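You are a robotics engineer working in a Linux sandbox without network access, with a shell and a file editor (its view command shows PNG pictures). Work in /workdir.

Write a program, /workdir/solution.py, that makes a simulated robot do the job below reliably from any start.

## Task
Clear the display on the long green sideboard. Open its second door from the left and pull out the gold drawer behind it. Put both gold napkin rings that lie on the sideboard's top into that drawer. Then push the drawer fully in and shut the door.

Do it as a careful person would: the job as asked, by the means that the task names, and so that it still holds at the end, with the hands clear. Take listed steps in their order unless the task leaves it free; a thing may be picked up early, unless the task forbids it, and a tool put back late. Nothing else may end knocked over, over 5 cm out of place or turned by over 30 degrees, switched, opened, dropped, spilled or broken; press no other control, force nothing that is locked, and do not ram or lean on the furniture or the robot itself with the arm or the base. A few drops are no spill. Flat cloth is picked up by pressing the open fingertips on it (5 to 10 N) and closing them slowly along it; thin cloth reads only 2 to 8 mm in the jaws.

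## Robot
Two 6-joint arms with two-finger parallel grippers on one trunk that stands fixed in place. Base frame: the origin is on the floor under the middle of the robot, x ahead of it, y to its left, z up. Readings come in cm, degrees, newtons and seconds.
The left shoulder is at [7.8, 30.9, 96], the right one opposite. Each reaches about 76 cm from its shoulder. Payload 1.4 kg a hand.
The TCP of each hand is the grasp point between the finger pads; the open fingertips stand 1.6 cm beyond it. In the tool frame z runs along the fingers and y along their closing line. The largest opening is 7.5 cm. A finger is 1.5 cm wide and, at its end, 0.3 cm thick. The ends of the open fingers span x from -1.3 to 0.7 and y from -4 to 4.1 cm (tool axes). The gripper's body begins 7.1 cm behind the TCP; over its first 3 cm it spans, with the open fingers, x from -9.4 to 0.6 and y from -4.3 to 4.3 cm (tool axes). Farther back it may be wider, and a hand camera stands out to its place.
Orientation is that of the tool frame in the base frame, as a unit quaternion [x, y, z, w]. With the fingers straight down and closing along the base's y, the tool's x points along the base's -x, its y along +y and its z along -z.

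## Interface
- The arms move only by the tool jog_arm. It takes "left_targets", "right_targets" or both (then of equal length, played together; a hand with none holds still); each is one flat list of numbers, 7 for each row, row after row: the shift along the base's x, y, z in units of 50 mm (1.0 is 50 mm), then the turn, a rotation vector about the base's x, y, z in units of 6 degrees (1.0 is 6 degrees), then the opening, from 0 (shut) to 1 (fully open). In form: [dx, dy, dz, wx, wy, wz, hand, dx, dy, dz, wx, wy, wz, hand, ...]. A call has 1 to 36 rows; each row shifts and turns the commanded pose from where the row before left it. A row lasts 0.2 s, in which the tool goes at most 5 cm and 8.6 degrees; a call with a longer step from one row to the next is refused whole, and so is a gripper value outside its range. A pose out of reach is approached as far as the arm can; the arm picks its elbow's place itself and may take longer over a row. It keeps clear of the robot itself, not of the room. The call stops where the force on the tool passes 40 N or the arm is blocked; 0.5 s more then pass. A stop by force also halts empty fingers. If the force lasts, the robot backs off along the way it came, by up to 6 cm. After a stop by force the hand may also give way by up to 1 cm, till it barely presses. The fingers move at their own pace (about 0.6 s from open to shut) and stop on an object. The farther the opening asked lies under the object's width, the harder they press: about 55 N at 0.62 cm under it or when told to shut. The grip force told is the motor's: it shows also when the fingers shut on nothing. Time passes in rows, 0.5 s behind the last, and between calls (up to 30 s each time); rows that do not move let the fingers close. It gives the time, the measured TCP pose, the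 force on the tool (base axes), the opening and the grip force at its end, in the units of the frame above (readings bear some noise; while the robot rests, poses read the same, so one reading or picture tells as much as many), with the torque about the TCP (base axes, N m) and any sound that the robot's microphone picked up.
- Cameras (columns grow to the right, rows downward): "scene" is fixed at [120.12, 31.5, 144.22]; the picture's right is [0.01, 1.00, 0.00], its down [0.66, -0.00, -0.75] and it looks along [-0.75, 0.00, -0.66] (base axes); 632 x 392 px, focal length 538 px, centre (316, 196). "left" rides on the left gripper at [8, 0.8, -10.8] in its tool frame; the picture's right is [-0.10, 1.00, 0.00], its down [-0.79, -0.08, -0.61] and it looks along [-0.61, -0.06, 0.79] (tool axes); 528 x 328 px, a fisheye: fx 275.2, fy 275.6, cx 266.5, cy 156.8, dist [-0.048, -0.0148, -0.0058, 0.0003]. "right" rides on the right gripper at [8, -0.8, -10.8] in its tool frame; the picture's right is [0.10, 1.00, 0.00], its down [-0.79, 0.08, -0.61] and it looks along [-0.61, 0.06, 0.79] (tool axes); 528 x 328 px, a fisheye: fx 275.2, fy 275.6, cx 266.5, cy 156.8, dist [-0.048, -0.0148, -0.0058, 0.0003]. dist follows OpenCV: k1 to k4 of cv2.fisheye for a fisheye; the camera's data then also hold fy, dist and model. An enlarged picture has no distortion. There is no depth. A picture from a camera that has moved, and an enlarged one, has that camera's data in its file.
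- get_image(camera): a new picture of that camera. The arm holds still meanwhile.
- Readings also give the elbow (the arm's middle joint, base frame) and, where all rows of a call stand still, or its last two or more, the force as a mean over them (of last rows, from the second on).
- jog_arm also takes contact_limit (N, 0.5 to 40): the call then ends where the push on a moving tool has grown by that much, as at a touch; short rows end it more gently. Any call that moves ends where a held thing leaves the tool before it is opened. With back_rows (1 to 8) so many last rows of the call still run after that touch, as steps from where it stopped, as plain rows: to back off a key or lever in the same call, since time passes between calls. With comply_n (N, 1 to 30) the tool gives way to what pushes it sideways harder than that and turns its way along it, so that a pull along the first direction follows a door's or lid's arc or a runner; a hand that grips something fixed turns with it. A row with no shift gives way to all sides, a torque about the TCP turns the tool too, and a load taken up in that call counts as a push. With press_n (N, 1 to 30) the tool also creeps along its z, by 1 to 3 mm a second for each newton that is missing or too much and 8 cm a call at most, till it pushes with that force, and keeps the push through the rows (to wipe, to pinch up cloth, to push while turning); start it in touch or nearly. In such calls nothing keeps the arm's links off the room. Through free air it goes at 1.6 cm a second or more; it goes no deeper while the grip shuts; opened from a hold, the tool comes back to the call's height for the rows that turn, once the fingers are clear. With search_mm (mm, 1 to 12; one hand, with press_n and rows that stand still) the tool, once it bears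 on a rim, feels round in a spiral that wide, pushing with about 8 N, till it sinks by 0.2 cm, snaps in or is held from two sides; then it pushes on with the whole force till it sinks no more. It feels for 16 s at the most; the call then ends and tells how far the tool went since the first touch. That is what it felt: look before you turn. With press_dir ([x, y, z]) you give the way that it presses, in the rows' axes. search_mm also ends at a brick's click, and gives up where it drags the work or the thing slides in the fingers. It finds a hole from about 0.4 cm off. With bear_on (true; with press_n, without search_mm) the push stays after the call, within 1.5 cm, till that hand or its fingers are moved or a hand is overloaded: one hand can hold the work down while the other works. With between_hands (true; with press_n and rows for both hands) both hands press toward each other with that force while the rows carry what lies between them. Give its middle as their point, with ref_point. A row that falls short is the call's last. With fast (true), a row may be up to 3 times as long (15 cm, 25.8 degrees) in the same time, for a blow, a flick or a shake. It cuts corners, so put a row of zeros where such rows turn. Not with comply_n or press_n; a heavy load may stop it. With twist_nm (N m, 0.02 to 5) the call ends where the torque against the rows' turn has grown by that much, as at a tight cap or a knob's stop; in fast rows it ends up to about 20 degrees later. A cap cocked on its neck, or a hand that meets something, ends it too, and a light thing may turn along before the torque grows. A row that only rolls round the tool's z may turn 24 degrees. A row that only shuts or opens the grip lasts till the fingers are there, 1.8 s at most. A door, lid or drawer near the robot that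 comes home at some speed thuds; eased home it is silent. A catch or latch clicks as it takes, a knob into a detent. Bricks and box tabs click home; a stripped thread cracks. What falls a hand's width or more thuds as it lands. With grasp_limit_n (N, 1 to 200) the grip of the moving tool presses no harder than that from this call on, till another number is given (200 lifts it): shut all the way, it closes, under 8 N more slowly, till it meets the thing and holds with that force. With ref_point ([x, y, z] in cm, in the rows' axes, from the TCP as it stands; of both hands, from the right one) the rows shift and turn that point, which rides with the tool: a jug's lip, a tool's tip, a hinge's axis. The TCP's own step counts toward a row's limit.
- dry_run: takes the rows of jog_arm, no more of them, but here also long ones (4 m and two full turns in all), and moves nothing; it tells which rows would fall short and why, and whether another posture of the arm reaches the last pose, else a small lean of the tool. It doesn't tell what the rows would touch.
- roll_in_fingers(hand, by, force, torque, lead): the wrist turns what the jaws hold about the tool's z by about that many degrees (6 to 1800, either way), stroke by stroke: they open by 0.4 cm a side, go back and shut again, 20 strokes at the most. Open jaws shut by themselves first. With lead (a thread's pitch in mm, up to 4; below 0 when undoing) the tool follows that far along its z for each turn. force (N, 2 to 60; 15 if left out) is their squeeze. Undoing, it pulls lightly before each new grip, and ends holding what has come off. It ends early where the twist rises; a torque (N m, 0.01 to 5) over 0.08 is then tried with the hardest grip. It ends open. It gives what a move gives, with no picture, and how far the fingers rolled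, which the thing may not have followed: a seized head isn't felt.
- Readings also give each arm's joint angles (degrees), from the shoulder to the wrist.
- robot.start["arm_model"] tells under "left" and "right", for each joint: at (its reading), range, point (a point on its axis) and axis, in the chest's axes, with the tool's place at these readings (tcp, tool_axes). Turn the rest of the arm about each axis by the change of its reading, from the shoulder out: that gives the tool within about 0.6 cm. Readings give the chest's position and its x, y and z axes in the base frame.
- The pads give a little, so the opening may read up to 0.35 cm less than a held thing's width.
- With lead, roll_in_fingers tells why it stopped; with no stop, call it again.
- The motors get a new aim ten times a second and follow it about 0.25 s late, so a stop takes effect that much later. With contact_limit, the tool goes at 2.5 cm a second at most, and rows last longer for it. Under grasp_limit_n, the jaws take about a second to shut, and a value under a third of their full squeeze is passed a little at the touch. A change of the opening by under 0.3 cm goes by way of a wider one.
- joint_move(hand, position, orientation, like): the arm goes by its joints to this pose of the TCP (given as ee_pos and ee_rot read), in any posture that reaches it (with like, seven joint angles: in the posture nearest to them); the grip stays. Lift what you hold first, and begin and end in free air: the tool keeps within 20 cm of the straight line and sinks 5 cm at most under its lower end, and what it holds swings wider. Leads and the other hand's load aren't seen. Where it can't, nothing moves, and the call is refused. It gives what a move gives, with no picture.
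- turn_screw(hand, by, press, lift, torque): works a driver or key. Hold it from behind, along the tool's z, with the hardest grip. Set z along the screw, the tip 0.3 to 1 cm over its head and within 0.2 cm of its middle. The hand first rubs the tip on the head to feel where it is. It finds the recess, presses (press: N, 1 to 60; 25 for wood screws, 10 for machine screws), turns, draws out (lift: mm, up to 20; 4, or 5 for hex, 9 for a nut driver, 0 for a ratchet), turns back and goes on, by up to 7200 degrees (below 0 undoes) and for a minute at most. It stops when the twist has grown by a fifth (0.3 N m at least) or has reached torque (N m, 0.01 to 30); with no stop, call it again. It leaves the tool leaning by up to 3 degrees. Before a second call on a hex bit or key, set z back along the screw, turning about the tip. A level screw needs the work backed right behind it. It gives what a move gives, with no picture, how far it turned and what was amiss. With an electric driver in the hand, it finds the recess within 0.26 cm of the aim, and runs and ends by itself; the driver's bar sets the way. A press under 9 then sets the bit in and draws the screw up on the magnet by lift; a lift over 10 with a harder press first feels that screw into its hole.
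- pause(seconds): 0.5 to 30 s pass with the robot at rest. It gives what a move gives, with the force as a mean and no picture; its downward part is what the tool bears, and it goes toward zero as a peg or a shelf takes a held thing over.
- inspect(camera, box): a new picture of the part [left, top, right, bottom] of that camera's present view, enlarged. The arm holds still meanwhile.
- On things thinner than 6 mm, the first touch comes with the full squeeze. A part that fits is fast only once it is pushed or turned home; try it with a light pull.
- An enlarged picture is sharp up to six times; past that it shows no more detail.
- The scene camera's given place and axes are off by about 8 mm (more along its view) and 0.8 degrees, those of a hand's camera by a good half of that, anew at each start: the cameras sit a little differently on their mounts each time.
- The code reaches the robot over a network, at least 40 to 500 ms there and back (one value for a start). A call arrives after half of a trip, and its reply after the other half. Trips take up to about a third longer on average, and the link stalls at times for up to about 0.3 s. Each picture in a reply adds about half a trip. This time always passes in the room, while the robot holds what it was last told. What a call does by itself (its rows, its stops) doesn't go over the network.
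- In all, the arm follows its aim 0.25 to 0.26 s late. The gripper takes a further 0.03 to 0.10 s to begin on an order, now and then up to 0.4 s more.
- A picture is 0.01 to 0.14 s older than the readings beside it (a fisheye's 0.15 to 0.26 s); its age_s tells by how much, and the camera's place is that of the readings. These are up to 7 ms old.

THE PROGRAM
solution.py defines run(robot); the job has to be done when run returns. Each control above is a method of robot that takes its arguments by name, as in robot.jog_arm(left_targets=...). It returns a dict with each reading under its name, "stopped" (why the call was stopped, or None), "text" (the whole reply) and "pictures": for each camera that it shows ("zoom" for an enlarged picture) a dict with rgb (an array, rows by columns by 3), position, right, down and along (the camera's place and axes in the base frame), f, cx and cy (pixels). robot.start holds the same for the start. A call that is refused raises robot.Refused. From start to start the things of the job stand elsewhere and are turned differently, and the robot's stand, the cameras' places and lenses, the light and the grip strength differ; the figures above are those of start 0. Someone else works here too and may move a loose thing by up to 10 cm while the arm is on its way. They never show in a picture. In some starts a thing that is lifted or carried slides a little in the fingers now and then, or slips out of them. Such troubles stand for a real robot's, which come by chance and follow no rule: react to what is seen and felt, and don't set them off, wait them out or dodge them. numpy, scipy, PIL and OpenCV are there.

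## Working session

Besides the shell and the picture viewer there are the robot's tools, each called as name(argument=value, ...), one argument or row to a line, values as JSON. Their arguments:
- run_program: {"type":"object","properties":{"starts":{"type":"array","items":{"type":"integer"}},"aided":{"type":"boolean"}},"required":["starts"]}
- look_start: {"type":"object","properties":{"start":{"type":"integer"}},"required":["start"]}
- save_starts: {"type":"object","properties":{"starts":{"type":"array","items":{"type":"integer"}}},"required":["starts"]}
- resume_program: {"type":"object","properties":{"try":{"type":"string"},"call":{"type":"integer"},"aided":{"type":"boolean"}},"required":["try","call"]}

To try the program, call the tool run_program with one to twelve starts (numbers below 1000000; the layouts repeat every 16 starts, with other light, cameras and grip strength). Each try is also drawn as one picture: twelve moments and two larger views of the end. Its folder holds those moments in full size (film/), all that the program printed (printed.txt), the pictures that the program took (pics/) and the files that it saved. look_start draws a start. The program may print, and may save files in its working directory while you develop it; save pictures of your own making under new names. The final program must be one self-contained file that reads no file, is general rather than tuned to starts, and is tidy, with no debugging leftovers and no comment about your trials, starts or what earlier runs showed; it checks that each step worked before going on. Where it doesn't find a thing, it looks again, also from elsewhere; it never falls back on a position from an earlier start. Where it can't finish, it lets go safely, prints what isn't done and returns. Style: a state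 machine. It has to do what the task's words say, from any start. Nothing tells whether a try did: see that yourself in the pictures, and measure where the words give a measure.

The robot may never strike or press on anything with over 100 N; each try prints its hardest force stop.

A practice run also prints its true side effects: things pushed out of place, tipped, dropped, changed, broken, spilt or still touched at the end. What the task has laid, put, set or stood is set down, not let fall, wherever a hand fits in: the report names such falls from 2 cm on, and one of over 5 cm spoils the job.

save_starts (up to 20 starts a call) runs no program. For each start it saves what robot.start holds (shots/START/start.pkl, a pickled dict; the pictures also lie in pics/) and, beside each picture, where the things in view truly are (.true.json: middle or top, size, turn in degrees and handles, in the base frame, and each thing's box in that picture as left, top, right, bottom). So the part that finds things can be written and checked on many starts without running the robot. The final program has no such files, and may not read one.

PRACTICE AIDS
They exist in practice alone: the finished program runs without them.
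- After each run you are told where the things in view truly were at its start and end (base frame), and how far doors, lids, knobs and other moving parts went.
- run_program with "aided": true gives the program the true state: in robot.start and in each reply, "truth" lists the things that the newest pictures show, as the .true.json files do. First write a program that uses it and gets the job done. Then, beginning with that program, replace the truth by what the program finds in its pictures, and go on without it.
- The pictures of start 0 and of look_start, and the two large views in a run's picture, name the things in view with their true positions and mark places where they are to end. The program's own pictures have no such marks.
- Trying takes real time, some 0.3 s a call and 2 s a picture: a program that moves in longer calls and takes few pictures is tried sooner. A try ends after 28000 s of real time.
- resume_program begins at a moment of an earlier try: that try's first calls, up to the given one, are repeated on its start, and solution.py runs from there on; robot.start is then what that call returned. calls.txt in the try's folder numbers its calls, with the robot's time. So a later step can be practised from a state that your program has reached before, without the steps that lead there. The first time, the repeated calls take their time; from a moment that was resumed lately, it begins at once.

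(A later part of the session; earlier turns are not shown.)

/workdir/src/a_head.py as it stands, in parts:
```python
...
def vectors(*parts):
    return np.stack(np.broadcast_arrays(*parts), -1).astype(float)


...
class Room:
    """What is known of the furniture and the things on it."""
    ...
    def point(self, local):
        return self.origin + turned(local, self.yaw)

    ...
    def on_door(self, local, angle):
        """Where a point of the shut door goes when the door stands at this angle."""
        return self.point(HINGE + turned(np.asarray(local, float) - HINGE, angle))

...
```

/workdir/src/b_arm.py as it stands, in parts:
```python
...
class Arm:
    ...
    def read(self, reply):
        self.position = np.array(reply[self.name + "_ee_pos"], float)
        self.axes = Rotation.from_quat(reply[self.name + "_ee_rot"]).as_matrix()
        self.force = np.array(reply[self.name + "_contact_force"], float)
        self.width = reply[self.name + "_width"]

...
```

```bash
cd /workdir && cat src/d_job.py
```

```text
# ---------------------------------------------------------------- the job

class Job:
    """The state machine. Each state is a method that gives the name of the next state."""

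    TRIES = {"find_rings": 14, "pick_ring": 12, "stow_ring": 8, "swing_door_open": 6, "shut_door": 7}

    def __init__(self, robot):
        self.robot, self.room = robot, Room()
        self.arms = [Arm(robot, self.room, name) for name in ("left", "right")]
        self.arms[0].other, self.arms[1].other = self.arms[::-1]
        self.eyes = Eyes(robot, self.room, self.arms)
        self.busy = self.arms[0]
        self.held = None

    def run(self):
        state, visits = "find_sideboard", Counter()
        while state != "done":
            visits[state] += 1
            if visits[state] > self.TRIES.get(state, 4):
                print("not done:", state)
                break
            try:
                state = getattr(self, state)()
            except Trouble as trouble:
                print(f"{state}: {trouble}")
                self.back_off()
        for arm in self.arms:
            arm.park()

    def back_off(self):
        arm = self.busy
        if arm.width > 0.5:
            arm.grip(min(arm.width + 2.0, FULL_OPENING))
        arm.follow([arm.position - 3 * arm.axes[:, 2], arm.position - 5 * arm.axes[:, 2] + 3 * UP], arm.axes, 6.0)

    def find_sideboard(self):
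        for arm in self.arms[::-1]:
            arm.park()
        self.eyes.find_front()
        self.eyes.survey_top()
        return "pull_door_ajar"

    # the door

    def pull_pose(self, angle, tilt):
        """The tool with its fingers beside the pull and their backs at the door's face."""
        axes = aim(self.room.yaw + 90 + angle, tilt)
        corner = self.room.on_door([0.0, DOOR_FRONT_N - 0.15, DOOR_TOP_Z - 0.8], angle)
        return corner - axes @ [-1.3, 0.0, 1.6], axes

    def pull_door_ajar(self):
        room, tilts, plans = self.room, np.arange(33.0, 60.0, 4.0), []
        for arm in self.arms:
            position, axes = self.pull_pose(0.0, tilts)
            cost = arm.strain(position - 9 * axes[..., 2], axes, 6.0) + np.abs(tilts - 38) / 5
            for angle in (0.0, 8.0, 15.0, 19.0, 23.0):
                with supposing(room, door=angle):
                    cost = cost + arm.strain(*self.pull_pose(angle, tilts), 4.0, ("door", "pull", "other pull")) / 3
                if angle >= 15:
                    plans.append((cost.min() + (23 - angle), arm, tilts[cost.argmin()], angle))
        cost, arm, tilt, angle = min(plans, key=lambda plan: plan[0])
        if not np.isfinite(cost):
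            raise Trouble("the door's pull is out of reach")
        self.busy = arm
        position, axes = self.pull_pose(0.0, tilt)
        arm.travel(position - 9 * axes[:, 2], axes, 6.0)
        self.eyes.measure_pulls(arm)
        position, axes = self.pull_pose(0.0, tilt)
        arm.move(position - 3.5 * axes[:, 2], axes, 6.0)
        arm.settle(position - 3.5 * axes[:, 2])
        self.eyes.measure_pulls(arm)
        position, axes = self.pull_pose(0.0, tilt)
        arm.move(position - 1.2 * axes[:, 2], axes, 4.0)
        arm.settle(position - 1.2 * axes[:, 2])
        arm.follow(position, axes, 2.5, contact_limit=15)
        if abs(arm.grip(0.0) - PULL_WIDTH) > 0.5:
            raise Trouble("the fingers missed the door's pull")
        for angles in np.array_split(np.arange(1.0, angle + 1), [3]):
            arm.follow(*self.pull_pose(angles, tilt), 4.0)
        held = abs(arm.width - PULL_WIDTH) < 0.6
        arm.grip(5.5)
        arm.move([arm.position - 3 * arm.axes[:, 2], arm.position - 4 * arm.axes[:, 2] + 5 * UP], speed=6.0)
        room.door = angle if held else 0.0
        self.eyes.measure_door(arm)
        if room.door < 10:
            raise Trouble("the door did not come along")
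        return "swing_door_open"

    def pushing_poses(self, arm, angle, way):
        """Tool poses, with their costs, in which the shut fingers touch the door at this angle.

        Way is 1 for its inner face, to open it, and -1 for its outer face, to shut it.
        """
        room = self.room
        radius, swing, tilt, dip = grid([24, 30, 36, 41], np.arange(-60, 61, 15),
                                        [5, 15, 25, 35, 45, 53, 60, 66, 71], [3.0, 1.6, 0.5])
        spot = room.on_door(vectors(HINGE[0] - radius, DOOR_BACK_N if way > 0 else DOOR_FRONT_N, 0.0), angle)
        push = heading(room.yaw + angle - 90 * way)
        axes = aim(arm.bearing(spot) + swing, tilt)
        fingers = finger_spheres(0.0, 0.25)
        offsets = fingers[:, :3] @ np.swapaxes(axes, -1, -2)
        lows, leads = offsets[..., 2] - fingers[:, 3], offsets @ push + fingers[:, 3]
        lows -= (lowest := lows.min(1))[:, None]

        def lead(depth):
            return np.where(lows < depth[:, None], leads, -np.inf).max(1)

        position = spot - lead(dip)[:, None] * push + (DOOR_TOP_Z - dip - lowest)[:, None] * UP
        with supposing(room, door=angle):
            cost = arm.strain(position, axes, 0.0, ("door",))
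        cost += 1.5 * (lead(dip + 1) - lead(dip)) + 1.5 * (3 - dip) ** 2 + (41 - radius) / 12 + (swing / 50) ** 2
        return position, axes, cost

    def plan_push(self, arm, angles, way):
        """The best way for this arm to push the door through as many of the angles as it can."""
        steps = [self.pushing_poses(arm, angle, way) for angle in angles]
        position, axes, cost = steps[0]
        cost += arm.strain(position + 5 * UP, axes, 0.0, ("door",))
        chain, total = cheapest_chain([step[2] for step in steps], [arm.solve(*step[:2]) for step in steps], 0.012)
        return (np.array([step[0][k] for step, k in zip(steps, chain)]),
                np.array([step[1][k] for step, k in zip(steps, chain)]), total)

    def widest_opening(self):
        """The door is opened only as far as a hand can fetch it back from."""
        for angle in np.arange(90.0, 76.0, -1.0):
            if any(np.isfinite(self.pushing_poses(arm, angle + 1.5, -1)[2]).any() for arm in self.arms):
                break
        return angle

    def push_door(self, goal, way):
        """Swing the door toward the goal with the fingertips; gives the arm that did it."""
        room, plans = self.room, []
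        count = max(2, int(abs(goal - room.door) / 4.5) + 1)
        for arm in self.arms:
            for margin in (6.0, 3.0, 1.0, -1.0):
                angles = np.linspace(room.door - way * margin, goal, count + 1)
                positions, axes, cost = self.plan_push(arm, angles, way)
                if len(positions) > 1:
                    reached = angles[len(positions) - 1]
                    plans.append((cost + 12 * abs(goal - reached) - 8 * margin, arm, positions, axes, reached))
                    break
        if not plans:
            raise Trouble("the door is out of reach")
        _, arm, positions, axes, reached = min(plans, key=lambda plan: plan[0])
        self.busy = arm
        arm.travel(positions[0] + 6 * UP, axes[0], 0.0)
        arm.settle(positions[0] + 6 * UP, 0.5)
        arm.follow(positions[0], axes[0], 2.5, contact_limit=15)
        for first in range(1, len(positions) - 1, 4):
            part = slice(first, min(first + 4, len(positions) - 1))
            arm.move(positions[part], axes[part], 4.0)
            arm.trim[2] = np.clip(arm.trim[2] + 0.7 * (positions[part][-1] - arm.position)[2], -2, 2)
        push = heading(room.yaw + reached - 90 * way)
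        arm.follow(positions[-1] + (1.5 * push if reached == 0 else 0), axes[-1], 2.0, contact_limit=18)
        room.door = reached
        arm.move([arm.position - 2 * push, arm.position - 2.5 * push + 7 * UP], speed=6.0)
        return arm

    def swing_door_open(self):
        goal = self.widest_opening()
        self.eyes.measure_door(self.push_door(goal, 1))
        return "pull_drawer" if self.room.door > goal - 4 else "swing_door_open"

    def shut_door(self):
        arm = self.push_door(0.0, -1)
        self.eyes.measure_door(arm)
        return "done" if self.room.door < 0.7 else "shut_door"

    # the drawer

    def knob_pose(self, drawn, axes):
        """The tool with the knob's head between the ends of its pads."""
        return self.room.knob_at(drawn) - axes @ [-0.3, 0.0, 0.5]

    def pull_drawer(self):
        room, plans = self.room, []
        travel = np.clip(4.5 + 2.3 * np.tan(np.radians(min(room.door, 88.0))), 19.0, 24.0)
        stops = np.linspace(room.drawer, travel, 7)
        swing, tilt = grid(np.arange(-40, 41, 5), np.arange(55, 86, 5))
        axes = aim(room.yaw + 90 + swing, tilt)
        for arm in self.arms:
            costs = []
            for drawn in stops:
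                with supposing(room, drawer=drawn):
                    costs.append(arm.strain(self.knob_pose(drawn, axes), axes, 3.0, ("knob", "drawer", "carcass"))
                                 + (swing / 25) ** 2)
            costs[0] += arm.strain(self.knob_pose(stops[0], axes) - 9 * axes[..., 2], axes, 4.5)
            costs[0] += np.where(abs(swing) > 20, np.inf, (swing / 10) ** 2 + ((tilt - 75) / 8) ** 2)
            joints = [arm.solve(self.knob_pose(drawn, axes), axes) for drawn in stops]
            chain, cost = cheapest_chain(costs, joints, 0.03)
            if len(chain) == len(stops):
                plans.append((cost, arm, axes[chain]))
        if not plans:
            raise Trouble("the drawer's knob is out of reach")
        _, arm, axes = min(plans, key=lambda plan: plan[0])
        self.busy, ahead = arm, axes[0][:, 2]
        arm.travel(self.knob_pose(stops[0], axes[0]) - 9 * ahead, axes[0], 4.5)
        self.eyes.measure_knob(arm)
        arm.move(self.knob_pose(stops[0], axes[0]) - 3.5 * ahead, axes[0], 6.0)
        arm.settle(self.knob_pose(stops[0], axes[0]) - 3.5 * ahead)
        self.eyes.measure_knob(arm)
        position = self.knob_pose(stops[0], axes[0])
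        arm.move(position - 1.2 * ahead, axes[0], 4.0)
        arm.settle(position - 1.2 * ahead)
        arm.follow(position + 0.3 * ahead, axes[0], 2.5, contact_limit=15)
        if not 0.6 < arm.grip(0.0) < 2.4:
            raise Trouble("the fingers missed the knob")
        start = room.local(arm.position)[1]
        arm.follow(self.knob_pose(stops, axes)[1:], axes[1:], 4.0)
        held = arm.width > 0.5
        room.drawer += start - room.local(arm.position)[1]
        arm.grip(4.0)
        away = arm.position - 3 * arm.axes[:, 2]
        arm.move([away, away + 8 * UP], speed=6.0)
        self.eyes.measure_drawer(arm)
        if not held or room.drawer < travel - 4:
            raise Trouble("the drawer did not come out")
        return "find_rings"

    def push_drawer(self):
        room, plans = self.room, []
        room.stowed, room.coasters = [], []
        stops = np.linspace(room.drawer + 3, 0.0, 8)
        aside, swing, tilt = grid([-10, -6, 6, 10], np.arange(-45, 46, 15), np.arange(45, 86, 10))
        axes = aim(room.yaw + 90 + swing, tilt)

        def pose(drawn):
            return room.point(vectors(room.knob[0] + aside, DRAWER_FRONT_N - drawn, room.knob[2] - 0.6)) \
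                - axes @ [-0.5, 0.0, 1.7]

        for arm in self.arms:
            costs = []
            for drawn in stops:
                with supposing(room, drawer=min(drawn, room.drawer)):
                    costs.append(arm.strain(pose(drawn), axes, 0.0, ("drawer", "drawer floor", "carcass"))
                                 + (swing / 30) ** 2 + ((tilt - 75) / 20) ** 2)
            costs[0] += arm.strain(pose(stops[0]) + 7 * UP, axes, 0.0)
            for choice in np.unique(aside):
                chain, cost = cheapest_chain([np.where(aside == choice, c, np.inf) for c in costs],
                                             [arm.solve(pose(drawn), axes) for drawn in stops], 0.02)
                if len(chain) == len(stops):
                    plans.append((cost, arm, np.array([pose(d)[k] for d, k in zip(stops, chain)]), axes[chain]))
        if not plans:
            raise Trouble("the drawer's front is out of reach")
        _, arm, positions, axes = min(plans, key=lambda plan: plan[0])
        self.busy, inward = arm, heading(room.yaw + 90)
        arm.travel(positions[0] + 7 * UP, axes[0], 0.0)
        arm.move(positions[0], axes[0], 5.0)
        arm.settle(positions[0], 0.5)
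        arm.move(positions[1:-1], axes[1:-1], 3.5)
        arm.trim[2] += positions[-2, 2] - arm.position[2]
        arm.follow([positions[-1], positions[-1] + 2.5 * inward], axes[-1], 2.0, contact_limit=20)
        room.drawer = 0.0
        arm.move([arm.position - 7 * inward, arm.position - 10 * inward + 6 * UP], speed=8.0)
        self.eyes.measure_drawer(arm)
        return "shut_door" if room.drawer < 0.6 else "push_drawer"

    # the rings

    def find_rings(self):
        self.eyes.survey_top()
        return "pick_ring" if self.room.rings and len(self.room.stowed) < RING_COUNT else "push_drawer"

    @staticmethod
    def ring_pose(ring, floor, axes):
        """The tool with its pads on both sides of a ring and their ends just over the floor."""
        height = floor + 0.55 - 1.3 * axes[..., 2, 2] - 1.0 * axes[..., 2, 0]
        return vectors(ring[..., 0], ring[..., 1], height) - axes @ [-0.3, 0.0, 0.3]

    def plan_pick(self, ring, arms):
        room, plans = self.room, []
        swing, tilt = grid(np.arange(-60, 61, 10), np.arange(15, 71, 4))
        for arm in arms:
            axes = aim(arm.bearing(ring) + swing, tilt)
            position = self.ring_pose(ring, TOP_Z, axes)
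            with supposing(room, rings=[other for other in room.rings if other is not ring]):
                cost = (arm.strain(position, axes, 7.0, ("top",)) + arm.strain(position + 4 * UP, axes, 5.0) / 2
                        + arm.strain(position - 6 * axes[..., 2] + 2 * UP, axes, 7.0) / 2)
            cost += ((tilt - 30) / 14) ** 2 + (swing / 40) ** 2
            plans.append((cost.min(), arm, axes[cost.argmin()]))
        return min(plans, key=lambda plan: plan[0])

    def pick_ring(self):
        room = self.room
        plans = [self.plan_pick(ring, self.arms) + (k,) for k, ring in enumerate(room.rings)]
        cost, arm, axes, k = min(plans, key=lambda plan: plan[0])
        if not np.isfinite(cost):
            raise Trouble("a ring is out of reach")
        self.busy = arm
        arm.travel(self.ring_pose(room.rings[k], TOP_Z, axes) - 6 * axes[:, 2] + 2 * UP, axes, 7.0)
        ring = self.eyes.measure_ring(arm, room.rings.pop(k))
        position = self.ring_pose(ring, TOP_Z, axes)
        arm.move(position - 2.5 * axes[:, 2] + UP, axes, 6.0)
        arm.settle(position - 2.5 * axes[:, 2] + UP)
        ring = self.eyes.measure_ring(arm, ring)
        position = self.ring_pose(ring, TOP_Z, axes)
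        arm.follow(position + 0.2 * UP, axes, 2.5, contact_limit=15)
        arm.settle(position, 0.35)
        if not 2.0 < arm.grip(0.0) < 5.3:
            self.back_off()
            return "find_rings"
        self.held = arm.axes.T @ (ring - arm.position), arm.axes.T @ UP
        return "stow_ring"

    def stow_ring(self):
        room, arm, (centre, upright) = self.room, self.busy, self.held
        face = DRAWER_FRONT_N - room.drawer
        gripped = np.degrees(np.arccos(-arm.axes[2, 2]))
        u, depth, swing, less = grid(np.arange(11, 31, 2.5), np.arange(5, 14, 1.5), np.arange(-60, 61, 15), [0, 10, 20, 30])
        spots = room.point(vectors(u, face + depth, DRAWER_FLOOR_Z + RING_HEIGHT / 2 + 2.0 * np.sin(np.radians(less))))
        axes = aim(arm.bearing(spots) + swing, gripped - less)
        positions = spots - axes @ centre
        above = positions + (TOP_Z + 4 - DRAWER_FLOOR_Z) * UP
        cost = arm.strain(positions + 0.4 * UP, axes, 6.0, ("drawer floor",))
        cost += (arm.strain(above, axes, 5.0) + arm.strain((positions + above) / 2, axes, 5.0)) / 2
        gaps = distances(spots, [s for s in room.solids() if s[0] in ("ring", "coaster", "drawer", "top")]).min(1)
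        cost += np.where(gaps > RING_RADIUS + 0.6, np.maximum(6.0 - gaps, 0) ** 2, np.inf)
        cost += (less / 8) ** 2 + (swing / 40) ** 2 + np.linalg.norm(above - arm.position, axis=1) / 15
        k = cost.argmin()
        if not np.isfinite(cost[k]):
            raise Trouble("no free place in the drawer is in reach")
        start = arm.position + 4 * UP
        u, n, z = room.local(start)
        way = np.array([start, room.point([np.clip(u, 6.0, 35.0), np.clip(n, 6.0, 12.0), z]), above[k]])
        share = np.r_[0, np.cumsum(np.linalg.norm(np.diff(way, axis=0), axis=1))]
        turns = Rotation.from_rotvec(np.outer(share / share[-1], np.radians(turn_between(arm.axes, axes[k]))))
        arm.follow(start, arm.axes, 5.0)
        if arm.width > 1.5:
            arm.follow(np.vstack([way[1:], positions[k] + 2 * UP]),
                       np.concatenate([turns.as_matrix()[1:] @ arm.command_axes, axes[k][None]]), 9.0)
        if arm.width > 1.5:
            arm.settle(positions[k] + 2 * UP, 0.5)
            arm.follow(positions[k] - 0.4 * UP, axes[k], 2.0, contact_limit=10)
            arm.grip(arm.width + 1.6)
            room.stowed.append(spots[k])
            arm.move(above[k], axes[k], 8.0)
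        self.held = None
        self.eyes.survey_drawer(arm)
        return "find_rings"


def run(robot):
    Job(robot).run()
```

```bash
cd /workdir && cat dev/c_truth.py dev/w_log.py dev/mk.sh dev/fake.py; ls runs
```

```text
class Eyes:
    def __init__(s,robot,room,arms): s.robot,s.room,s.arms=robot,room,arms
    def T(s,n): return s.robot.truth.get(n,[])
    def hand(s,arm,box=None):
        s.robot.pause(seconds=0.5); s.robot.get_image(camera=arm.name)
        if box: s.robot.inspect(camera=arm.name,box=box)
    def find_front(s):
        s.robot.get_image(camera='scene')
        d=s.T('second sideboard door')[0]; h=np.array(d['handles'][0]);pv=np.array(d['pivot'])
        s.room.yaw=float(np.round(np.degrees(np.arctan2(*(pv-h)[[1,0]]))/45)*45); s.room.origin=h*[1,1,0]
    def survey_top(s):
        s.robot.get_image(camera='scene')
        s.room.rings=[np.array(t['centre']) for t in s.T('napkin ring') if t['centre'][2]>75]
        s.room.ornaments=[np.array(t['centre']) for t in s.T('small marble obelisk')]
        if s.room.drawer>5 and not s.room.rings and len(s.room.stowed)<2:
            for a in s.arms: a.park()
            s.robot.get_image(camera='scene'); s.room.rings=[np.array(t['centre']) for t in s.T('napkin ring') if t['centre'][2]>75]
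    def measure_pulls(s,arm): s.hand(arm)
    def measure_door(s,arm):
        s.hand(arm); s.robot.get_image(camera='scene'); s.room.door=s.T('second sideboard door')[0]['now']
    def measure_knob(s,arm): s.hand(arm,[200,30,340,170])
    def measure_drawer(s,arm):
        s.hand(arm); s.robot.get_image(camera='scene'); s.room.drawer=s.T('coaster drawer')[0]['now']
        s.room.coasters=[np.array(t['centre']) for t in s.T('marble coaster')] if s.room.drawer>5 else []
    def measure_ring(s,arm,ring):
        s.hand(arm); c=[np.array(t['centre']) for t in s.T('napkin ring')]
        return min(c,key=lambda p:np.linalg.norm(p-ring))
    def survey_drawer(s,arm): s.hand(arm)

# ======== dev wrapper: logging
import pickle as _pk, time as _tm, traceback as _tb
np.set_printoptions(precision=2, suppress=True, linewidth=200)
class _Spy:
    def __init__(s,r): s._r=r; s.start=r.start; s.Refused=getattr(r,'Refused',Exception); s.truth={}; s.last=r.start; s.n=0; s.label=''; s.take(r.start)
    def take(s,o):
        if 'left_ee_pos' in o: s.last=o
        for t in o.get('truth',[]) or []:
            s.truth.setdefault(t['name'],[])
        names={t['name'] for t in o.get('truth',[]) or []}
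        for n in names: s.truth[n]=[t for t in o['truth'] if t['name']==n]
    def __getattr__(s,k):
        f=getattr(s._r,k)
        def g(**kw):
            o=f(**kw); s.n+=1; s.take(o)
            if k=='jog_arm':
                a='left' if 'left_targets' in kw else 'right'
                ex=[l for l in o['text'].split('\n') if not l.startswith(('left_','right_','time','chest','left joints','right joints','stops so far'))]
                s.pending=(o,a,len(kw[a+'_targets'])//7,ex)
            if k in('get_image','inspect'):
                for c,p in o['pictures'].items():
                    d={kk:v for kk,v in p.items() if kk!='rgb'}
                    _pk.dump(dict(pic=d,png=cv2.imencode('.png',p['rgb'])[1],cam=kw['camera'],label=s.label,truth=o.get('truth'),alltruth=dict(s.truth),state={kk:v for kk,v in s.last.items() if kk not in('pictures','truth','text')},
                        room={kk:v for kk,v in vars(_J.room).items()}),open(f'v{s.n:03d}_{s.label}.pkl','wb'))
            return o
        return g
_send=Arm.send
def _send2(s,rows,**kw):
    st=_send(s,rows,**kw); o,a,n,ex=s.robot.pending; r=s.room
    loc=(lambda p:r.local(p)) if r.origin is not None else (lambda p:p)
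    print(f"  #{s.robot.n} {o['time']:.1f}s {a[0]} n={len(rows)} at",loc(s.position),'lag',turned(s.position-s.command,-r.yaw),'trim',s.trim,'F',turned(s.force,-r.yaw).round(0),'w',s.width,'q',s.joints.round(0),kw or '',[e[:150] for e in ex] or '')
    return st
Arm.send=_send2
def _wrap(cls,name):
    f=getattr(cls,name)
    def g(s,*a,**k):
        t=_tm.process_time(); print('==' if cls is Job else ' --',name, f'#{s.robot.n}')
        if cls is Eyes: s.robot.label=name
        try: return f(s,*a,**k)
        finally:
            if cls is Job:
                tr=s.robot.truth; print('   end',name,f'cpu {_tm.process_time()-t:.1f}','door %.1f drawer %.1f'%(s.room.door,s.room.drawer),'true',[tr[n][0]['now'] for n in('second sideboard door','coaster drawer') if n in tr])
    setattr(cls,name,g)
for _n in 'find_sideboard pull_door_ajar swing_door_open pull_drawer find_rings pick_ring stow_ring push_drawer shut_door check_rings check_door'.split():
    if hasattr(Job,_n): _wrap(Job,_n)
for _n in list(vars(Eyes)):
    if _n.startswith(('find_','survey_','measure_')): _wrap(Eyes,_n)
def run(robot):
    global _J
    _J=Job(_Spy(robot))
    try: _J.run()
    except Exception: print(_tb.format_exc())
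    print('.'*1500)
#!/bin/bash
cd /workdir
case $1 in
 truth) cat src/a_head.py src/b_arm.py dev/c_truth.py src/d_job.py dev/w_log.py > solution.py;;
 dev) cat src/a_head.py src/b_arm.py src/c_eyes.py src/d_job.py dev/w_log.py > solution.py;;
 final) cat src/a_head.py src/b_arm.py src/c_eyes.py src/d_job.py > solution.py;;
esac
python3 -c "import ast;ast.parse(open('solution.py').read())"
# kinematic dry run of the planners with a perfect fake robot
import pickle,json,sys,time,numpy as np
src=''.join(open(f).read() for f in ['src/a_head.py','src/b_arm.py','src/d_job.py']); exec(src)
np.set_printoptions(precision=1, suppress=True, linewidth=200)
class Fake:
    Refused=RuntimeError
    def __init__(s,st): s.start=st; s.s={k:v for k,v in st.items()}; s.state=''; s.log=[]
    def jog_arm(s,**kw):
        a='left' if 'left_targets' in kw else 'right'; rows=np.reshape(kw[a+'_targets'],(-1,7)); arm=J.arms[a=='right']
        p=np.array(s.s[a+'_ee_pos']);R=Rotation.from_quat(s.s[a+'_ee_rot']); Q=[]
        for r in rows:
            assert np.linalg.norm(r[:3])<=1 and np.linalg.norm(r[3:6])<=8.6/6
            p=p+5*r[:3];R=Rotation.from_rotvec(np.radians(6*r[3:6]))*R; Q.append(arm.solve(p,R.as_matrix()))
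        Q=np.array(Q); m=np.minimum(Q-JOINT_LOW,JOINT_HIGH-Q).min(0)
        if (m<[1,1,5,1,1,1]).any(): print('     !! margin',s.state,a,m)
        w=rows[-1,6]*7.5
        if w==0: w={'pull_door_ajar':3.4,'pull_drawer':1.7,'pick_ring':4.3,'stow_ring':4.3}.get(s.state,0)
        s.s[a+'_ee_pos']=p;s.s[a+'_ee_rot']=R.as_quat();s.s[a+'_width']=w; s.log.append((a,Q[-1],R.as_matrix()))
        return dict(s.s,stopped=None,text='')
class Eyes:
    def __init__(s,robot,room,arms): s.room=room; s.first=True
    def find_front(s): s.room.origin=ORG*[1,1,0]; s.room.yaw=YAW
    def survey_top(s):
        if s.first: s.room.rings=list(RINGS); s.room.ornaments=list(ORN); s.first=False
    def measure_ring(s,arm,ring,*a): return ring
    def measure_drawer(s,arm):
        s.room.coasters=[s.room.point([u,17.8-s.room.drawer,64.4]) for u in (4.8,36.6)] if s.room.drawer>5 else []
    def __getattr__(s,k): return lambda *a:None
def wrap(n):
    f=getattr(Job,n)
    def g(s):
        s.robot.state=n; t=time.time(); s.robot.log=[]
        try: return f(s)
        finally:
            L=s.robot.log
            if L and n!='find_sideboard': print(f'  {n:16s}',L[-1][0],f'{time.time()-t:.1f}s door {s.room.door:.0f} drawer {s.room.drawer:.0f} tilts',[int(np.degrees(np.arccos(-l[2][2,2]))) for l in L][-9:],'elbow min %.0f'%min(l[1][2] for l in L))
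    setattr(Job,n,g)
for n in 'find_sideboard pull_door_ajar swing_door_open pull_drawer find_rings pick_ring stow_ring push_drawer shut_door'.split(): wrap(n)
for k in map(int,sys.argv[1:]):
    st=pickle.load(open(f'shots/{k}/start.pkl','rb')); T={}
    for c in ['scene','left','right']:
        for t in json.load(open(f'shots/{k}/pics/000_{c}.true.json'))['things']: T[(t['name'],tuple(t['centre']))]=t
    d=[t for t in T.values() if 'second' in t['name']][0]; ORG=np.array(d['handles'][0]); YAW=float(np.round(np.degrees(np.arctan2(*(np.array(d['pivot'])-ORG)[[1,0]]))/45)*45)
    RINGS=[np.array(t['centre']) for t in T.values() if 'ring' in t['name']]; ORN=[np.array(t['centre']) for t in T.values() if 'obel' in t['name']]
    print('start',k); J=Job(Fake(st)); J.run()
002_start1
003_start0
004_start1
005_start1
006_start1
007_start0
007_start3
```

```bash
cd /workdir && ls runs/007_start3 && cut -c1-230 runs/007_start3/printed.txt | sed -n '/== find_rings/,/== push_drawer/p' | head -90
```

```text
calls.txt
film
film.png
pics
printed.txt
solution.py
v003_find_front.pkl
v004_survey_top.pkl
v007_measure_pulls.pkl
v011_measure_pulls.pkl
v020_measure_door.pkl
v021_measure_door.pkl
v031_measure_door.pkl
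v032_measure_door.pkl
v035_measure_knob.pkl
v036_measure_knob.pkl
v040_measure_knob.pkl
v041_measure_knob.pkl
v049_measure_drawer.pkl
v050_measure_drawer.pkl
v051_survey_top.pkl
v055_measure_ring.pkl
v059_measure_ring.pkl
v065_survey_drawer.pkl
v066_survey_top.pkl
v069_measure_ring.pkl
v073_measure_ring.pkl
v086_survey_drawer.pkl
v087_survey_top.pkl
v089_survey_top.pkl
v096_measure_drawer.pkl
v097_measure_drawer.pkl
v109_measure_door.pkl
v110_measure_door.pkl
== find_rings #50
 -- survey_top #50
   end find_rings cpu 0.0 door 89.4 drawer 23.3 true [89.4, 23.28]
== pick_ring #51
  #52 94.5s r n=17 at [ 29.13 -59.43  96.7 ] lag [ 0.07  0.19 -0.24] trim [0. 0. 0.] F [-2.  1. -2.] w 4.04 q [-55.  -9. 102.  72.   0.  -0.]  
  #53 96.9s l n=9 at [ 4.8   6.57 85.45] lag [-0.26 -0.15  0.03] trim [0. 0. 0.] F [-6. -3. -1.] w 7.0 q [-16.  22.  97.  17.  -0.  -0.]  
 -- measure_ring #53
  #56 99.4s l n=4 at [ 6.41  7.37 81.54] lag [-0.24 -0.23  0.12] trim [0. 0. 0.] F [-2. -1.  2.] w 7.0 q [-16.  30.  95.  11.  -0.  -0.]  
  #57 100.2s l n=1 at [ 6.72  7.61 81.44] lag [-0.14 -0.19  0.12] trim [ 0.29 -0.01 -0.1 ] F [-4. -2.  1.] w 7.0 q [-16.  30.  95.  11.  -0.  -0.]  
 -- measure_ring #57
  #60 103.3s l n=7 at [ 7.75  8.29 78.56] lag [-0.24 -0.13  0.18] trim [ 0.29 -0.01 -0.1 ] F [-7. -4.  2.] w 7.0 q [-16.  36.  92.   7.  -0.  -0.] {'contact_limit': 15} 
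  #61 104.7s l n=3 at [ 7.93  8.41 78.65] lag [-0.06 -0.01  0.27] trim [ 0.29 -0.01 -0.1 ] F [-2. -1.  2.] w 4.6 q [-16.  36.  92.   6.   0.  -0.]  
   end pick_ring cpu 0.2 door 89.4 drawer 23.3 true [89.4, 23.28]
== stow_ring #61
  #62 106.5s l n=5 at [ 7.72  8.33 81.45] lag [-0.42 -0.28 -1.1 ] trim [ 0.29 -0.01 -0.1 ] F [ 3.  1. -3.] w 4.6 q [-16.  33.  89.  14.   0.  -0.]  
  #63 108.9s l n=19 at [15.8  -2.82 82.54] lag [0. 0. 0.] trim [0. 0. 0.] F [ 5.  0. -1.] w 0.0 q [-32.  38.  79.  18.   0.  -0.]  ['heard: thud', 'stopped in row 10 (left hand): the held thing left the tool; the commanded pose is
 -- survey_drawer #63
   end stow_ring cpu 0.3 door 89.4 drawer 23.3 true [89.4, 23.29]
== find_rings #65
 -- survey_top #65
   end find_rings cpu 0.0 door 89.4 drawer 23.3 true [89.4, 23.29]
== pick_ring #66
  #67 112.3s l n=7 at [15.11  9.92 85.6 ] lag [ 0.02 -0.06  0.7 ] trim [0. 0. 0.] F [3. 1. 0.] w 6.98 q [-23.  41.  69.  23.  22. -30.]  
 -- measure_ring #67
  #70 114.8s l n=4 at [15.87 11.76 81.82] lag [-0.35 -0.11  0.64] trim [0. 0. 0.] F [-9. -4.  1.] w 6.98 q [-21.  47.  67.  19.  22. -29.]  
  #71 115.5s l n=1 at [16.22 11.91 81.2 ] lag [-0.32 -0.05  0.6 ] trim [ 0.29 -0.16 -0.58] F [-5. -2.  1.] w 6.98 q [-21.  49.  66.  18.  22. -29.]  
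 -- measure_ring #71
  #74 121.3s l n=20 at [23.77  6.55 78.53] lag [-0.16  0.24  0.67] trim [ 0.29 -0.16 -0.58] F [-8. -2.  1.] w 6.98 q [-30.  65.  40.  30.  26. -37.] {'contact_limit': 15} 
  #75 122.1s l n=1 at [23.89  6.29 78.56] lag [0.11 0.28 0.97] trim [-0.02 -0.27 -0.65] F [2. 2. 2.] w 6.98 q [-30.  65.  40.  30.  26. -37.]  
  #76 122.9s l n=1 at [23.47  6.17 77.79] lag [-0.06  0.23  0.49] trim [-0.25 -0.13 -0.94] F [-1.  1.  1.] w 6.98 q [-30.  65.  42.  29.  26. -37.]  
  #77 123.6s l n=1 at [23.43  6.16 77.82] lag [-0.23  0.18  0.13] trim [-0.13 -0.2  -0.54] F [-4. -1.  0.] w 6.98 q [-30.  65.  42.  29.  26. -37.]  
  #78 124.4s l n=1 at [23.7   6.24 78.3 ] lag [-0.13  0.21  0.23] trim [ 0.02 -0.28 -0.17] F [-5. -1. -1.] w 6.98 q [-30.  65.  41.  30.  26. -37.]  
  #79 125.8s l n=3 at [23.64  6.24 78.51] lag [-0.19  0.21  0.44] trim [ 0.02 -0.28 -0.17] F [-6. -2.  0.] w 4.6 q [-30.  65.  40.  31.  26. -37.]  
   end pick_ring cpu 0.1 door 89.4 drawer 23.3 true [89.4, 23.29]
== stow_ring #79
  #80 127.6s l n=5 at [23.1   6.23 80.96] lag [-0.75  0.17 -1.38] trim [ 0.02 -0.28 -0.17] F [11.  2. -4.] w 4.6 q [-30.  64.  36.  38.  26. -37.]  
  #81 131.6s l n=17 at [22.67 -5.71 68.63] lag [-0.67  0.26  0.24] trim [ 0.02 -0.28 -0.17] F [-4. -1.  2.] w 4.6 q [-37.  64.  69.  -5.   1.  -1.]  
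  #82 133.5s l n=7 at [22.9  -5.72 66.46] lag [-0.43  0.26  0.47] trim [ 0.02 -0.28 -0.17] F [-5. -1.  2.] w 4.6 q [-37.  68.  67.  -8.   1.  -0.] {'contact_limit': 10} 
  #83 134.9s l n=3 at [23.04 -5.71 66.55] lag [-0.29  0.27  0.56] trim [ 0.02 -0.28 -0.17] F [-4. -0.  2.] w 6.2 q [-37.  68.  67.  -8.   1.  -0.]  
  #84 137.6s l n=11 at [22.87 -5.66 81.56] lag [-0.46  0.31 -0.83] trim [ 0.02 -0.28 -0.17] F [ 1.  1. -3.] w 6.2 q [-37.  47.  68.  13.   1.  -0.]  
 -- survey_drawer #84
   end stow_ring cpu 0.3 door 89.4 drawer 23.3 true [89.4, 23.29]
== find_rings #86
 -- survey_top #86
  #88 142.4s l n=15 at [-21.03   2.29  97.23] lag [0.22 0.45 0.29] trim [0. 0. 0.] F [3. 2. 2.] w 6.2 q [ 10.  -9. 101.  72.   0.  -0.]  
   end find_rings cpu 0.1 door 89.4 drawer 23.3 true [89.4, 23.29]
== push_drawer #89
```

```bash
cd /workdir && cut -c1-260 runs/007_start0/printed.txt | sed -n '/== pick_ring/,/== push_drawer/p' | grep -v "^ --\|end " | head -60; cat runs/007_start3/calls.txt | sed -n 60,66p | cut -c1-300
```

```text
== pick_ring #51
  #52 93.3s l n=29 at [-2.62  7.83 86.11] lag [0.21 0.18 0.69] trim [0. 0. 0.] F [1. 1. 2.] w 6.95 q [54. 27. 88. 19. -0.  1.]  
  #55 95.8s l n=4 at [-2.09  8.91 81.45] lag [-0.3  -0.21  0.03] trim [0. 0. 0.] F [-2. -4.  2.] w 6.95 q [55. 35. 87. 14. -0.  0.]  
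  #56 96.6s l n=1 at [-1.74  9.27 81.63] lag [-0.23 -0.03  0.23] trim [ 0.27  0.19 -0.02] F [-4. -3.  1.] w 6.95 q [55. 35. 86. 14. -0.  0.]  
  #59 99.6s l n=7 at [-1.08 10.3  78.72] lag [-0.31 -0.05  0.26] trim [ 0.27  0.19 -0.02] F [-2. -4.  1.] w 6.95 q [55. 41. 84. 11. -0.  0.] {'contact_limit': 15} 
  #60 100.4s l n=1 at [-0.97 10.41 78.53] lag [-0.24  0.18  0.46] trim [ 0.31  0.06 -0.22] F [-3. -4.  2.] w 6.95 q [55. 41. 84. 10. -0.  0.]  
  #61 101.2s l n=1 at [-0.81 10.5  78.49] lag [-0.02  0.49  0.65] trim [ 0.25 -0.16 -0.44] F [1. 2. 1.] w 6.95 q [55. 41. 84.  9. -0.  0.]  
  #62 101.9s l n=1 at [-0.93 10.31 78.2 ] lag [0.07 0.6  0.55] trim [ 0.04 -0.46 -0.63] F [3. 2. 3.] w 6.95 q [55. 41. 85.  8. -0.  0.]  
  #63 103.3s l n=3 at [-0.93 10.29 78.18] lag [0.07 0.58 0.53] trim [ 0.04 -0.46 -0.63] F [-0.  1.  0.] w 4.62 q [54. 41. 85.  8.  0.  0.]  
== stow_ring #63
  #64 104.8s l n=4 at [-1.26  9.52 80.36] lag [-0.37 -0.31 -1.19] trim [ 0.04 -0.46 -0.63] F [ 1.  2. -4.] w 4.62 q [54. 38. 85. 13.  0.  0.]  
  #65 109.8s l n=22 at [15.52 -5.44 67.56] lag [-0.46 -0.05 -0.04] trim [ 0.04 -0.46 -0.63] F [-1. -1.  0.] w 4.62 q [ 24.  64.  67.  14.  23. -45.]  
  #66 110.5s l n=1 at [16.38 -5.   68.34] lag [ 0.01 -0.07  0.13] trim [ 0.42  0.   -0.02] F [-4. -2.  1.] w 4.62 q [ 24.  64.  65.  15.  23. -45.]  
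  #67 112.5s l n=7 at [16.09 -5.02 66.04] lag [-0.28 -0.09  0.23] trim [ 0.42  0.   -0.02] F [-4. -2.  3.] w 4.62 q [ 24.  68.  64.  13.  23. -45.] {'contact_limit': 10} 
  #68 114.7s l n=3 at [16.11 -5.09 66.08] lag [-0.26 -0.16  0.27] trim [ 0.42  0.   -0.02] F [ 0.  0. -1.] w 6.22 q [ 24.  68.  64.  13.  23. -45.]  
  #69 117.4s l n=11 at [16.08 -5.1  81.33] lag [-0.29 -0.17 -0.88] trim [ 0.42  0.   -0.02] F [ 7.  2. -2.] w 6.22 q [ 24.  49.  62.  35.  23. -45.]  
== find_rings #71
== pick_ring #72
  #73 121.0s l n=9 at [-8.94 13.51 84.59] lag [-0.04 -0.12 -0.83] trim [0. 0. 0.] F [ 3.  6. -1.] w 7.04 q [65. 33. 82. 21.  0. -0.]  
  #76 123.5s l n=4 at [-8.22 15.02 81.6 ] lag [-0.09 -0.24  0.18] trim [0. 0. 0.] F [-1. -4.  1.] w 7.04 q [65. 39. 80. 17.  0. -0.]  
  #77 124.3s l n=1 at [-8.14 15.27 81.44] lag [-0.1  -0.21  0.17] trim [ 0.08  0.22 -0.16] F [-1. -4.  0.] w 7.04 q [65. 39. 80. 17.  0. -0.]  
  #80 127.4s l n=7 at [-7.68 16.55 78.53] lag [-0.19 -0.1   0.21] trim [ 0.08  0.22 -0.16] F [-3. -5.  1.] w 7.04 q [65. 45. 77. 14.  0. -0.] {'contact_limit': 15} 
  #81 128.7s l n=3 at [-7.67 16.63 78.57] lag [-0.18 -0.02  0.25] trim [ 0.08  0.22 -0.16] F [-2. -4.  2.] w 4.33 q [65. 45. 76. 14.  0.  0.]  
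== stow_ring #81
  #82 130.5s l n=5 at [-7.72 16.49 81.16] lag [-0.13 -0.36 -1.25] trim [ 0.08  0.22 -0.16] F [ 0. -1. -3.] w 4.33 q [65. 43. 73. 21.  0.  0.]  
  #83 132.5s l n=30 at [ 2.08 13.75 82.6 ] lag [0. 0. 0.] trim [0. 0. 0.] F [ 2.  4. -1.] w 0.0 q [54. 46. 64. 25. -2.  3.]  ['stopped in row 8 (left hand): the held thing left the tool; the commanded pose is now the measured one']
== find_rings #85
== pick_ring #86
  #87 141.3s l n=34 at [-5.35 12.84 86.43] lag [0.27 0.49 1.01] trim [0. 0. 0.] F [2. 2. 2.] w 7.02 q [60. 31. 81. 21.  0.  0.]  
  #90 143.8s l n=4 at [-5.07 13.75 81.84] lag [-0.33 -0.17  0.42] trim [0. 0. 0.] F [-2. -5.  1.] w 7.02 q [61. 39. 80. 17.  0.  0.]  
  #91 144.5s l n=1 at [-4.83 13.94 81.44] lag [-0.39 -0.14  0.39] trim [ 0.3   0.15 -0.37] F [-3. -5.  1.] w 7.02 q [60. 40. 79. 17.  0.  0.]  
  #94 147.6s l n=7 at [-4.16 15.12 78.69] lag [-0.36 -0.08  0.58] trim [ 0.3   0.15 -0.37] F [-3. -6.  1.] w 7.02 q [60. 45. 76. 14.  0.  0.] {'contact_limit': 15} 
  #95 148.4s l n=1 at [-4.05 15.27 78.57] lag [-0.3   0.14  0.83] trim [ 0.35  0.08 -0.54] F [-2. -2.  2.] w 7.02 q [60. 46. 76. 14.  0.  0.]  
  #96 149.1s l n=1 at [-4.04 15.29 78.45] lag [-0.24  0.37  0.97] trim [ 0.3  -0.12 -0.8 ] F [0. 0. 2.] w 7.02 q [60. 46. 76. 13.  0.  0.]  
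  #97 150.5s l n=3 at [-4.03 15.24 78.35] lag [-0.23  0.32  0.87] trim [ 0.3  -0.12 -0.8 ] F [-0. -0.  2.] w 4.33 q [60. 46. 77. 12.  0. -0.]  
== stow_ring #97
  #98 152.2s l n=5 at [-4.21 14.78 80.47] lag [-0.48 -0.34 -1.08] trim [ 0.3  -0.12 -0.8 ] F [ 1.  2. -2.] w 4.33 q [60. 43. 75. 17.  0. -0.]  
  #99 158.2s l n=27 at [22.66 -4.57 67.95] lag [-0.94  0.24  0.35] trim [ 0.3  -0.12 -0.8 ] F [-8. -4.  2.] w 4.33 q [27. 74. 46. 16. -8. 14.]  
  #100 159.0s l n=1 at [23.64 -4.41 68.59] lag [-0.53  0.5   0.59] trim [ 0.87 -0.23 -0.4 ] F [-8. -3.  1.] w 4.33 q [27. 74. 44. 17. -8. 14.]  
  #101 161.0s l n=7 at [23.41 -4.73 65.95] lag [-0.76  0.18  0.35] trim [ 0.87 -0.23 -0.4 ] F [-7. -3.  2.] w 4.33 q [26. 78. 43. 15. -8. 14.] {'contact_limit': 10} 
  #102 163.2s l n=3 at [23.31 -4.67 65.96] lag [-0.86  0.24  0.36] trim [ 0.87 -0.23 -0.4 ] F [-1.  1.  1.] w 5.93 q [26. 78. 43. 15. -8. 14.]  
  #103 165.9s l n=11 at [23.38 -4.89 80.98] lag [-0.79  0.02 -1.02] trim [ 0.87 -0.23 -0.4 ] F [-7. -3. -2.] w 5.93 q [26. 61. 41. 35. -8. 14.]  
== find_rings #105
== push_drawer #106
60 103.3 s jog_arm
61 104.7 s jog_arm
62 106.5 s jog_arm
63 108.9 s jog_arm
64 110.0 s pause
65 110.0 s get_image
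66 110.1 s get_image
```

```bash
cd /workdir && cat > dev/vis.py <<'EOF'
import pickle,glob,sys,json,os
import numpy as np, cv2
exec(open('/workdir/src/a_head.py').read())
np.set_printoptions(precision=2, suppress=True, linewidth=200)
def load(f):
    d=pickle.load(open(f,'rb')); d['pic']['rgb']=cv2.imdecode(d['png'],1); d['file']=f
    r=Room(); vars(r).update(d['room']); d['R']=r
    return d
def save(name,rgb): cv2.imwrite(name,np.ascontiguousarray(rgb[...,::-1]))
def mont(name,ims,cols):
    h=max(i.shape[0] for i in ims); w=max(i.shape[1] for i in ims); rows=-(-len(ims)//cols)
    M=np.zeros((rows*h,cols*w,3),np.uint8)
    for k,i in enumerate(ims):
        if i.ndim==2: i=np.dstack([i]*3)
        M[k//cols*h:k//cols*h+i.shape[0],k%cols*w:k%cols*w+i.shape[1]]=i
    save(name,M)
EOF
python3 - <<'EOF'
exec(open('/workdir/dev/vis.py').read())
for f in ['v011_measure_pulls','v041_measure_knob','v003_find_front']:
    d=load('/workdir/runs/007_start3/'+f+'.pkl'); print({k:(v if k!='rgb' else v.shape) for k,v in d['pic'].items()})
print(d['alltruth'].keys()); print(d['alltruth']['second sideboard door'],d['alltruth']['coaster drawer'],d['alltruth']['napkin ring'])
EOF
```

```text
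{'position': array([27.9 ,  5.28, 80.28]), 'right': array([-0.76,  0.65, -0.06]), 'down': array([0.13, 0.24, 0.96]), 'along': array([ 0.64,  0.72, -0.27]), 'f': 275.2, 'cx': 266.5, 'cy': 156.8, 'fy': 275.6, 'dist': array([-0.05, -0.01, -0.01,  0.  ]), 'model': 'fisheye', 'age_s': 0.222, 'rgb': (328, 528, 3)}
{'position': array([47.2 , -6.73, 61.  ]), 'right': array([-0.77,  0.63, -0.1 ]), 'down': array([-0.36, -0.31,  0.88]), 'along': array([0.52, 0.72, 0.46]), 'f': 923.3, 'cx': 249.7, 'cy': 480.4, 'age_s': 0.223, 'rgb': (528, 528, 3)}
{'position': array([ 51.19, -85.79, 130.57]), 'right': array([0.95, 0.31, 0.  ]), 'down': array([ 0.17, -0.52, -0.84]), 'along': array([-0.26,  0.8 , -0.54]), 'f': 538.5, 'cx': 316.0, 'cy': 196.0, 'age_s': 0.129, 'rgb': (392, 632, 3)}
dict_keys(['second sideboard door', 'napkin ring', 'left lamp price tag', 'left marble lamp', 'small marble obelisk'])Traceback (most recent call last):
  File "<stdin>", line 4, in <module>
KeyError: 'coaster drawer'
```

```bash
cd /workdir && cat > dev/view0.py <<'EOF'
class View:
    def __init__(self, picture):
        self.rgb = np.asarray(picture["rgb"], np.float32)
        self.position = np.array(picture["position"], float)
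        axes = np.array([picture[key] for key in ("right", "down", "along")], float).T
        self.axes = Rotation.from_matrix(axes).as_matrix()
        self.focal = np.array([picture["f"], picture.get("fy", picture["f"])])
        self.centre = np.array([picture["cx"], picture["cy"]])
        self.dist = picture["dist"] if picture.get("model") == "fisheye" else None
    def project(self, points):
        x, y, z = np.moveaxis((points - self.position) @ self.axes, -1, 0)
        off = np.hypot(x, y) + 1e-9
        angle = np.minimum(np.arctan2(off, z), 1.4)
        if self.dist is None: reach = np.tan(angle)
        else: reach = angle * np.polyval([*self.dist[::-1], 1.0], angle ** 2)
        return self.centre + self.focal * vectors(x, y) * (reach / off)[..., None]
def seg(a,b,n=20): return np.linspace(a,b,n)
def draw(im,V,P,col,k=1):
    p=V.project(np.asarray(P,float)); cv2.polylines(im,[np.round(((p+.5)*k-.5)*16).astype(np.int32)],False,col,1,cv2.LINE_AA,4)
def circle(c,r,ax=(0,1)):
    t=np.linspace(0,2*np.pi,40); P=np.tile(np.array(c,float),(40,1)); P[:,ax[0]]+=r*np.cos(t); P[:,ax[1]]+=r*np.sin(t); return P
def overlay(d,k=1,R=None):
    V=View(d['pic']); im=cv2.resize(d['pic']['rgb'],None,fx=k,fy=k,interpolation=cv2.INTER_CUBIC); R=R or d['R']; T=d['alltruth']
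    a=T['second sideboard door'][0]['now']; dr=T['coaster drawer'][0]['now'] if 'coaster drawer' in T else 0
    draw(im,V,R.point(seg([-55,3.1,76],[100,3.1,76],200)),(255,0,0),k)
    for n in (1.25,3.05): draw(im,V,R.on_door(seg([-3.55,n,73.9],[47.8,n,73.9],80),a),(0,255,255),k)
    for u,an in ((0,a),(-7.4,0)):
        draw(im,V,R.on_door([[u-1.75,3.1,74.1],[u-1.75,.6,74.1],[u-1.75,-.45,73.4],[u+1.75,-.45,73.4],[u+1.75,.6,74.1],[u+1.75,3.1,74.1]],an),(255,0,255),k)
    if a>30:
        draw(im,V,R.point(circle(KNOB-[0,dr,0],.9,(0,2))),(255,0,255),k)
        draw(im,V,R.point(np.concatenate([seg(p,q) for p,q in [([-1.9,6.55-dr,63.4],[-1.9,6.55-dr,70.1]),([-1.9,6.55-dr,70.1],[43.3,6.55-dr,70.1]),([43.3,6.55-dr,70.1],[43.3,6.55-dr,63.4]),([43.3,6.55-dr,63.4],[-1.9,6.55-dr,63.4])]])),(0,255,255),k)
    for t in T.get('napkin ring',[]):
        for dz in(-1.25,1.25): draw(im,V,circle(np.array(t['centre'])+[0,0,dz],2.2),(0,0,255),k)
    return im
EOF
python3 - <<'EOF'
exec(open('/workdir/dev/vis.py').read()); exec(open('/workdir/dev/view0.py').read())
fs=['007_start0/v007','007_start0/v011','007_start3/v007','007_start3/v011','007_start3/v020','007_start3/v031']
import glob
print(sorted(glob.glob('/workdir/runs/007_start0/v*')))
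fs=sorted(glob.glob('/workdir/runs/007_start0/v*pulls*'))+sorted(glob.glob('/workdir/runs/007_start3/v*pulls*'))
mont('/workdir/v/a.png',[overlay(load(f),1.5) for f in fs],2)
EOF
```

```text
['/workdir/runs/007_start0/v003_find_front.pkl', '/workdir/runs/007_start0/v004_survey_top.pkl', '/workdir/runs/007_start0/v007_measure_pulls.pkl', '/workdir/runs/007_start0/v011_measure_pulls.pkl', '/workdir/runs/007_start0/v020_measure_door.pkl', '/workdir/runs/007_start0/v021_measure_door.pkl', '/workdir/runs/007_start0/v031_measure_door.pkl', '/workdir/runs/007_start0/v032_measure_door.pkl', '/workdir/runs/007_start0/v035_measure_knob.pkl', '/workdir/runs/007_start0/v036_measure_knob.pkl', '/workdir/runs/007_start0/v040_measure_knob.pkl', '/workdir/runs/007_start0/v041_measure_knob.pkl', '/workdir/runs/007_start0/v049_measure_drawer.pkl', '/workdir/runs/007_start0/v050_measure_drawer.pkl', '/workdir/runs/007_start0/v051_survey_top.pkl', '/workdir/runs/007_start0/v054_measure_ring.pkl', '/workdir/runs/007_start0/v058_measure_ring.pkl', '/workdir/runs/007_start0/v071_survey_drawer.pkl', '/workdir/runs/007_start0/v072_survey_top.pkl', '/workdir/runs/007_start0/v075_measure_ring.pkl', '/workdir/runs/007_start0/v079_measure_ring.pkl', '/workdir/runs/007_start0/v085_survey_drawer.pkl', '/workdir/runs/007_start0/v086_survey_top.pkl', '/workdir/runs/007_start0/v089_measure_ring.pkl', '/workdir/runs/007_start0/v093_measure_ring.pkl', '/workdir/runs/007_start0/v105_survey_drawer.pkl', '/workdir/runs/007_start0/v106_survey_top.pkl', '/workdir/runs/007_start0/v114_measure_drawer.pkl', '/workdir/runs/007_start0/v115_measure_drawer.pkl', '/workdir/runs/007_start0/v127_measure_door.pkl', '/workdir/runs/007_start0/v128_measure_door.pkl', '/workdir/runs/007_start0/v139_measure_door.pkl', '/workdir/runs/007_start0/v140_measure_door.pkl']
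```

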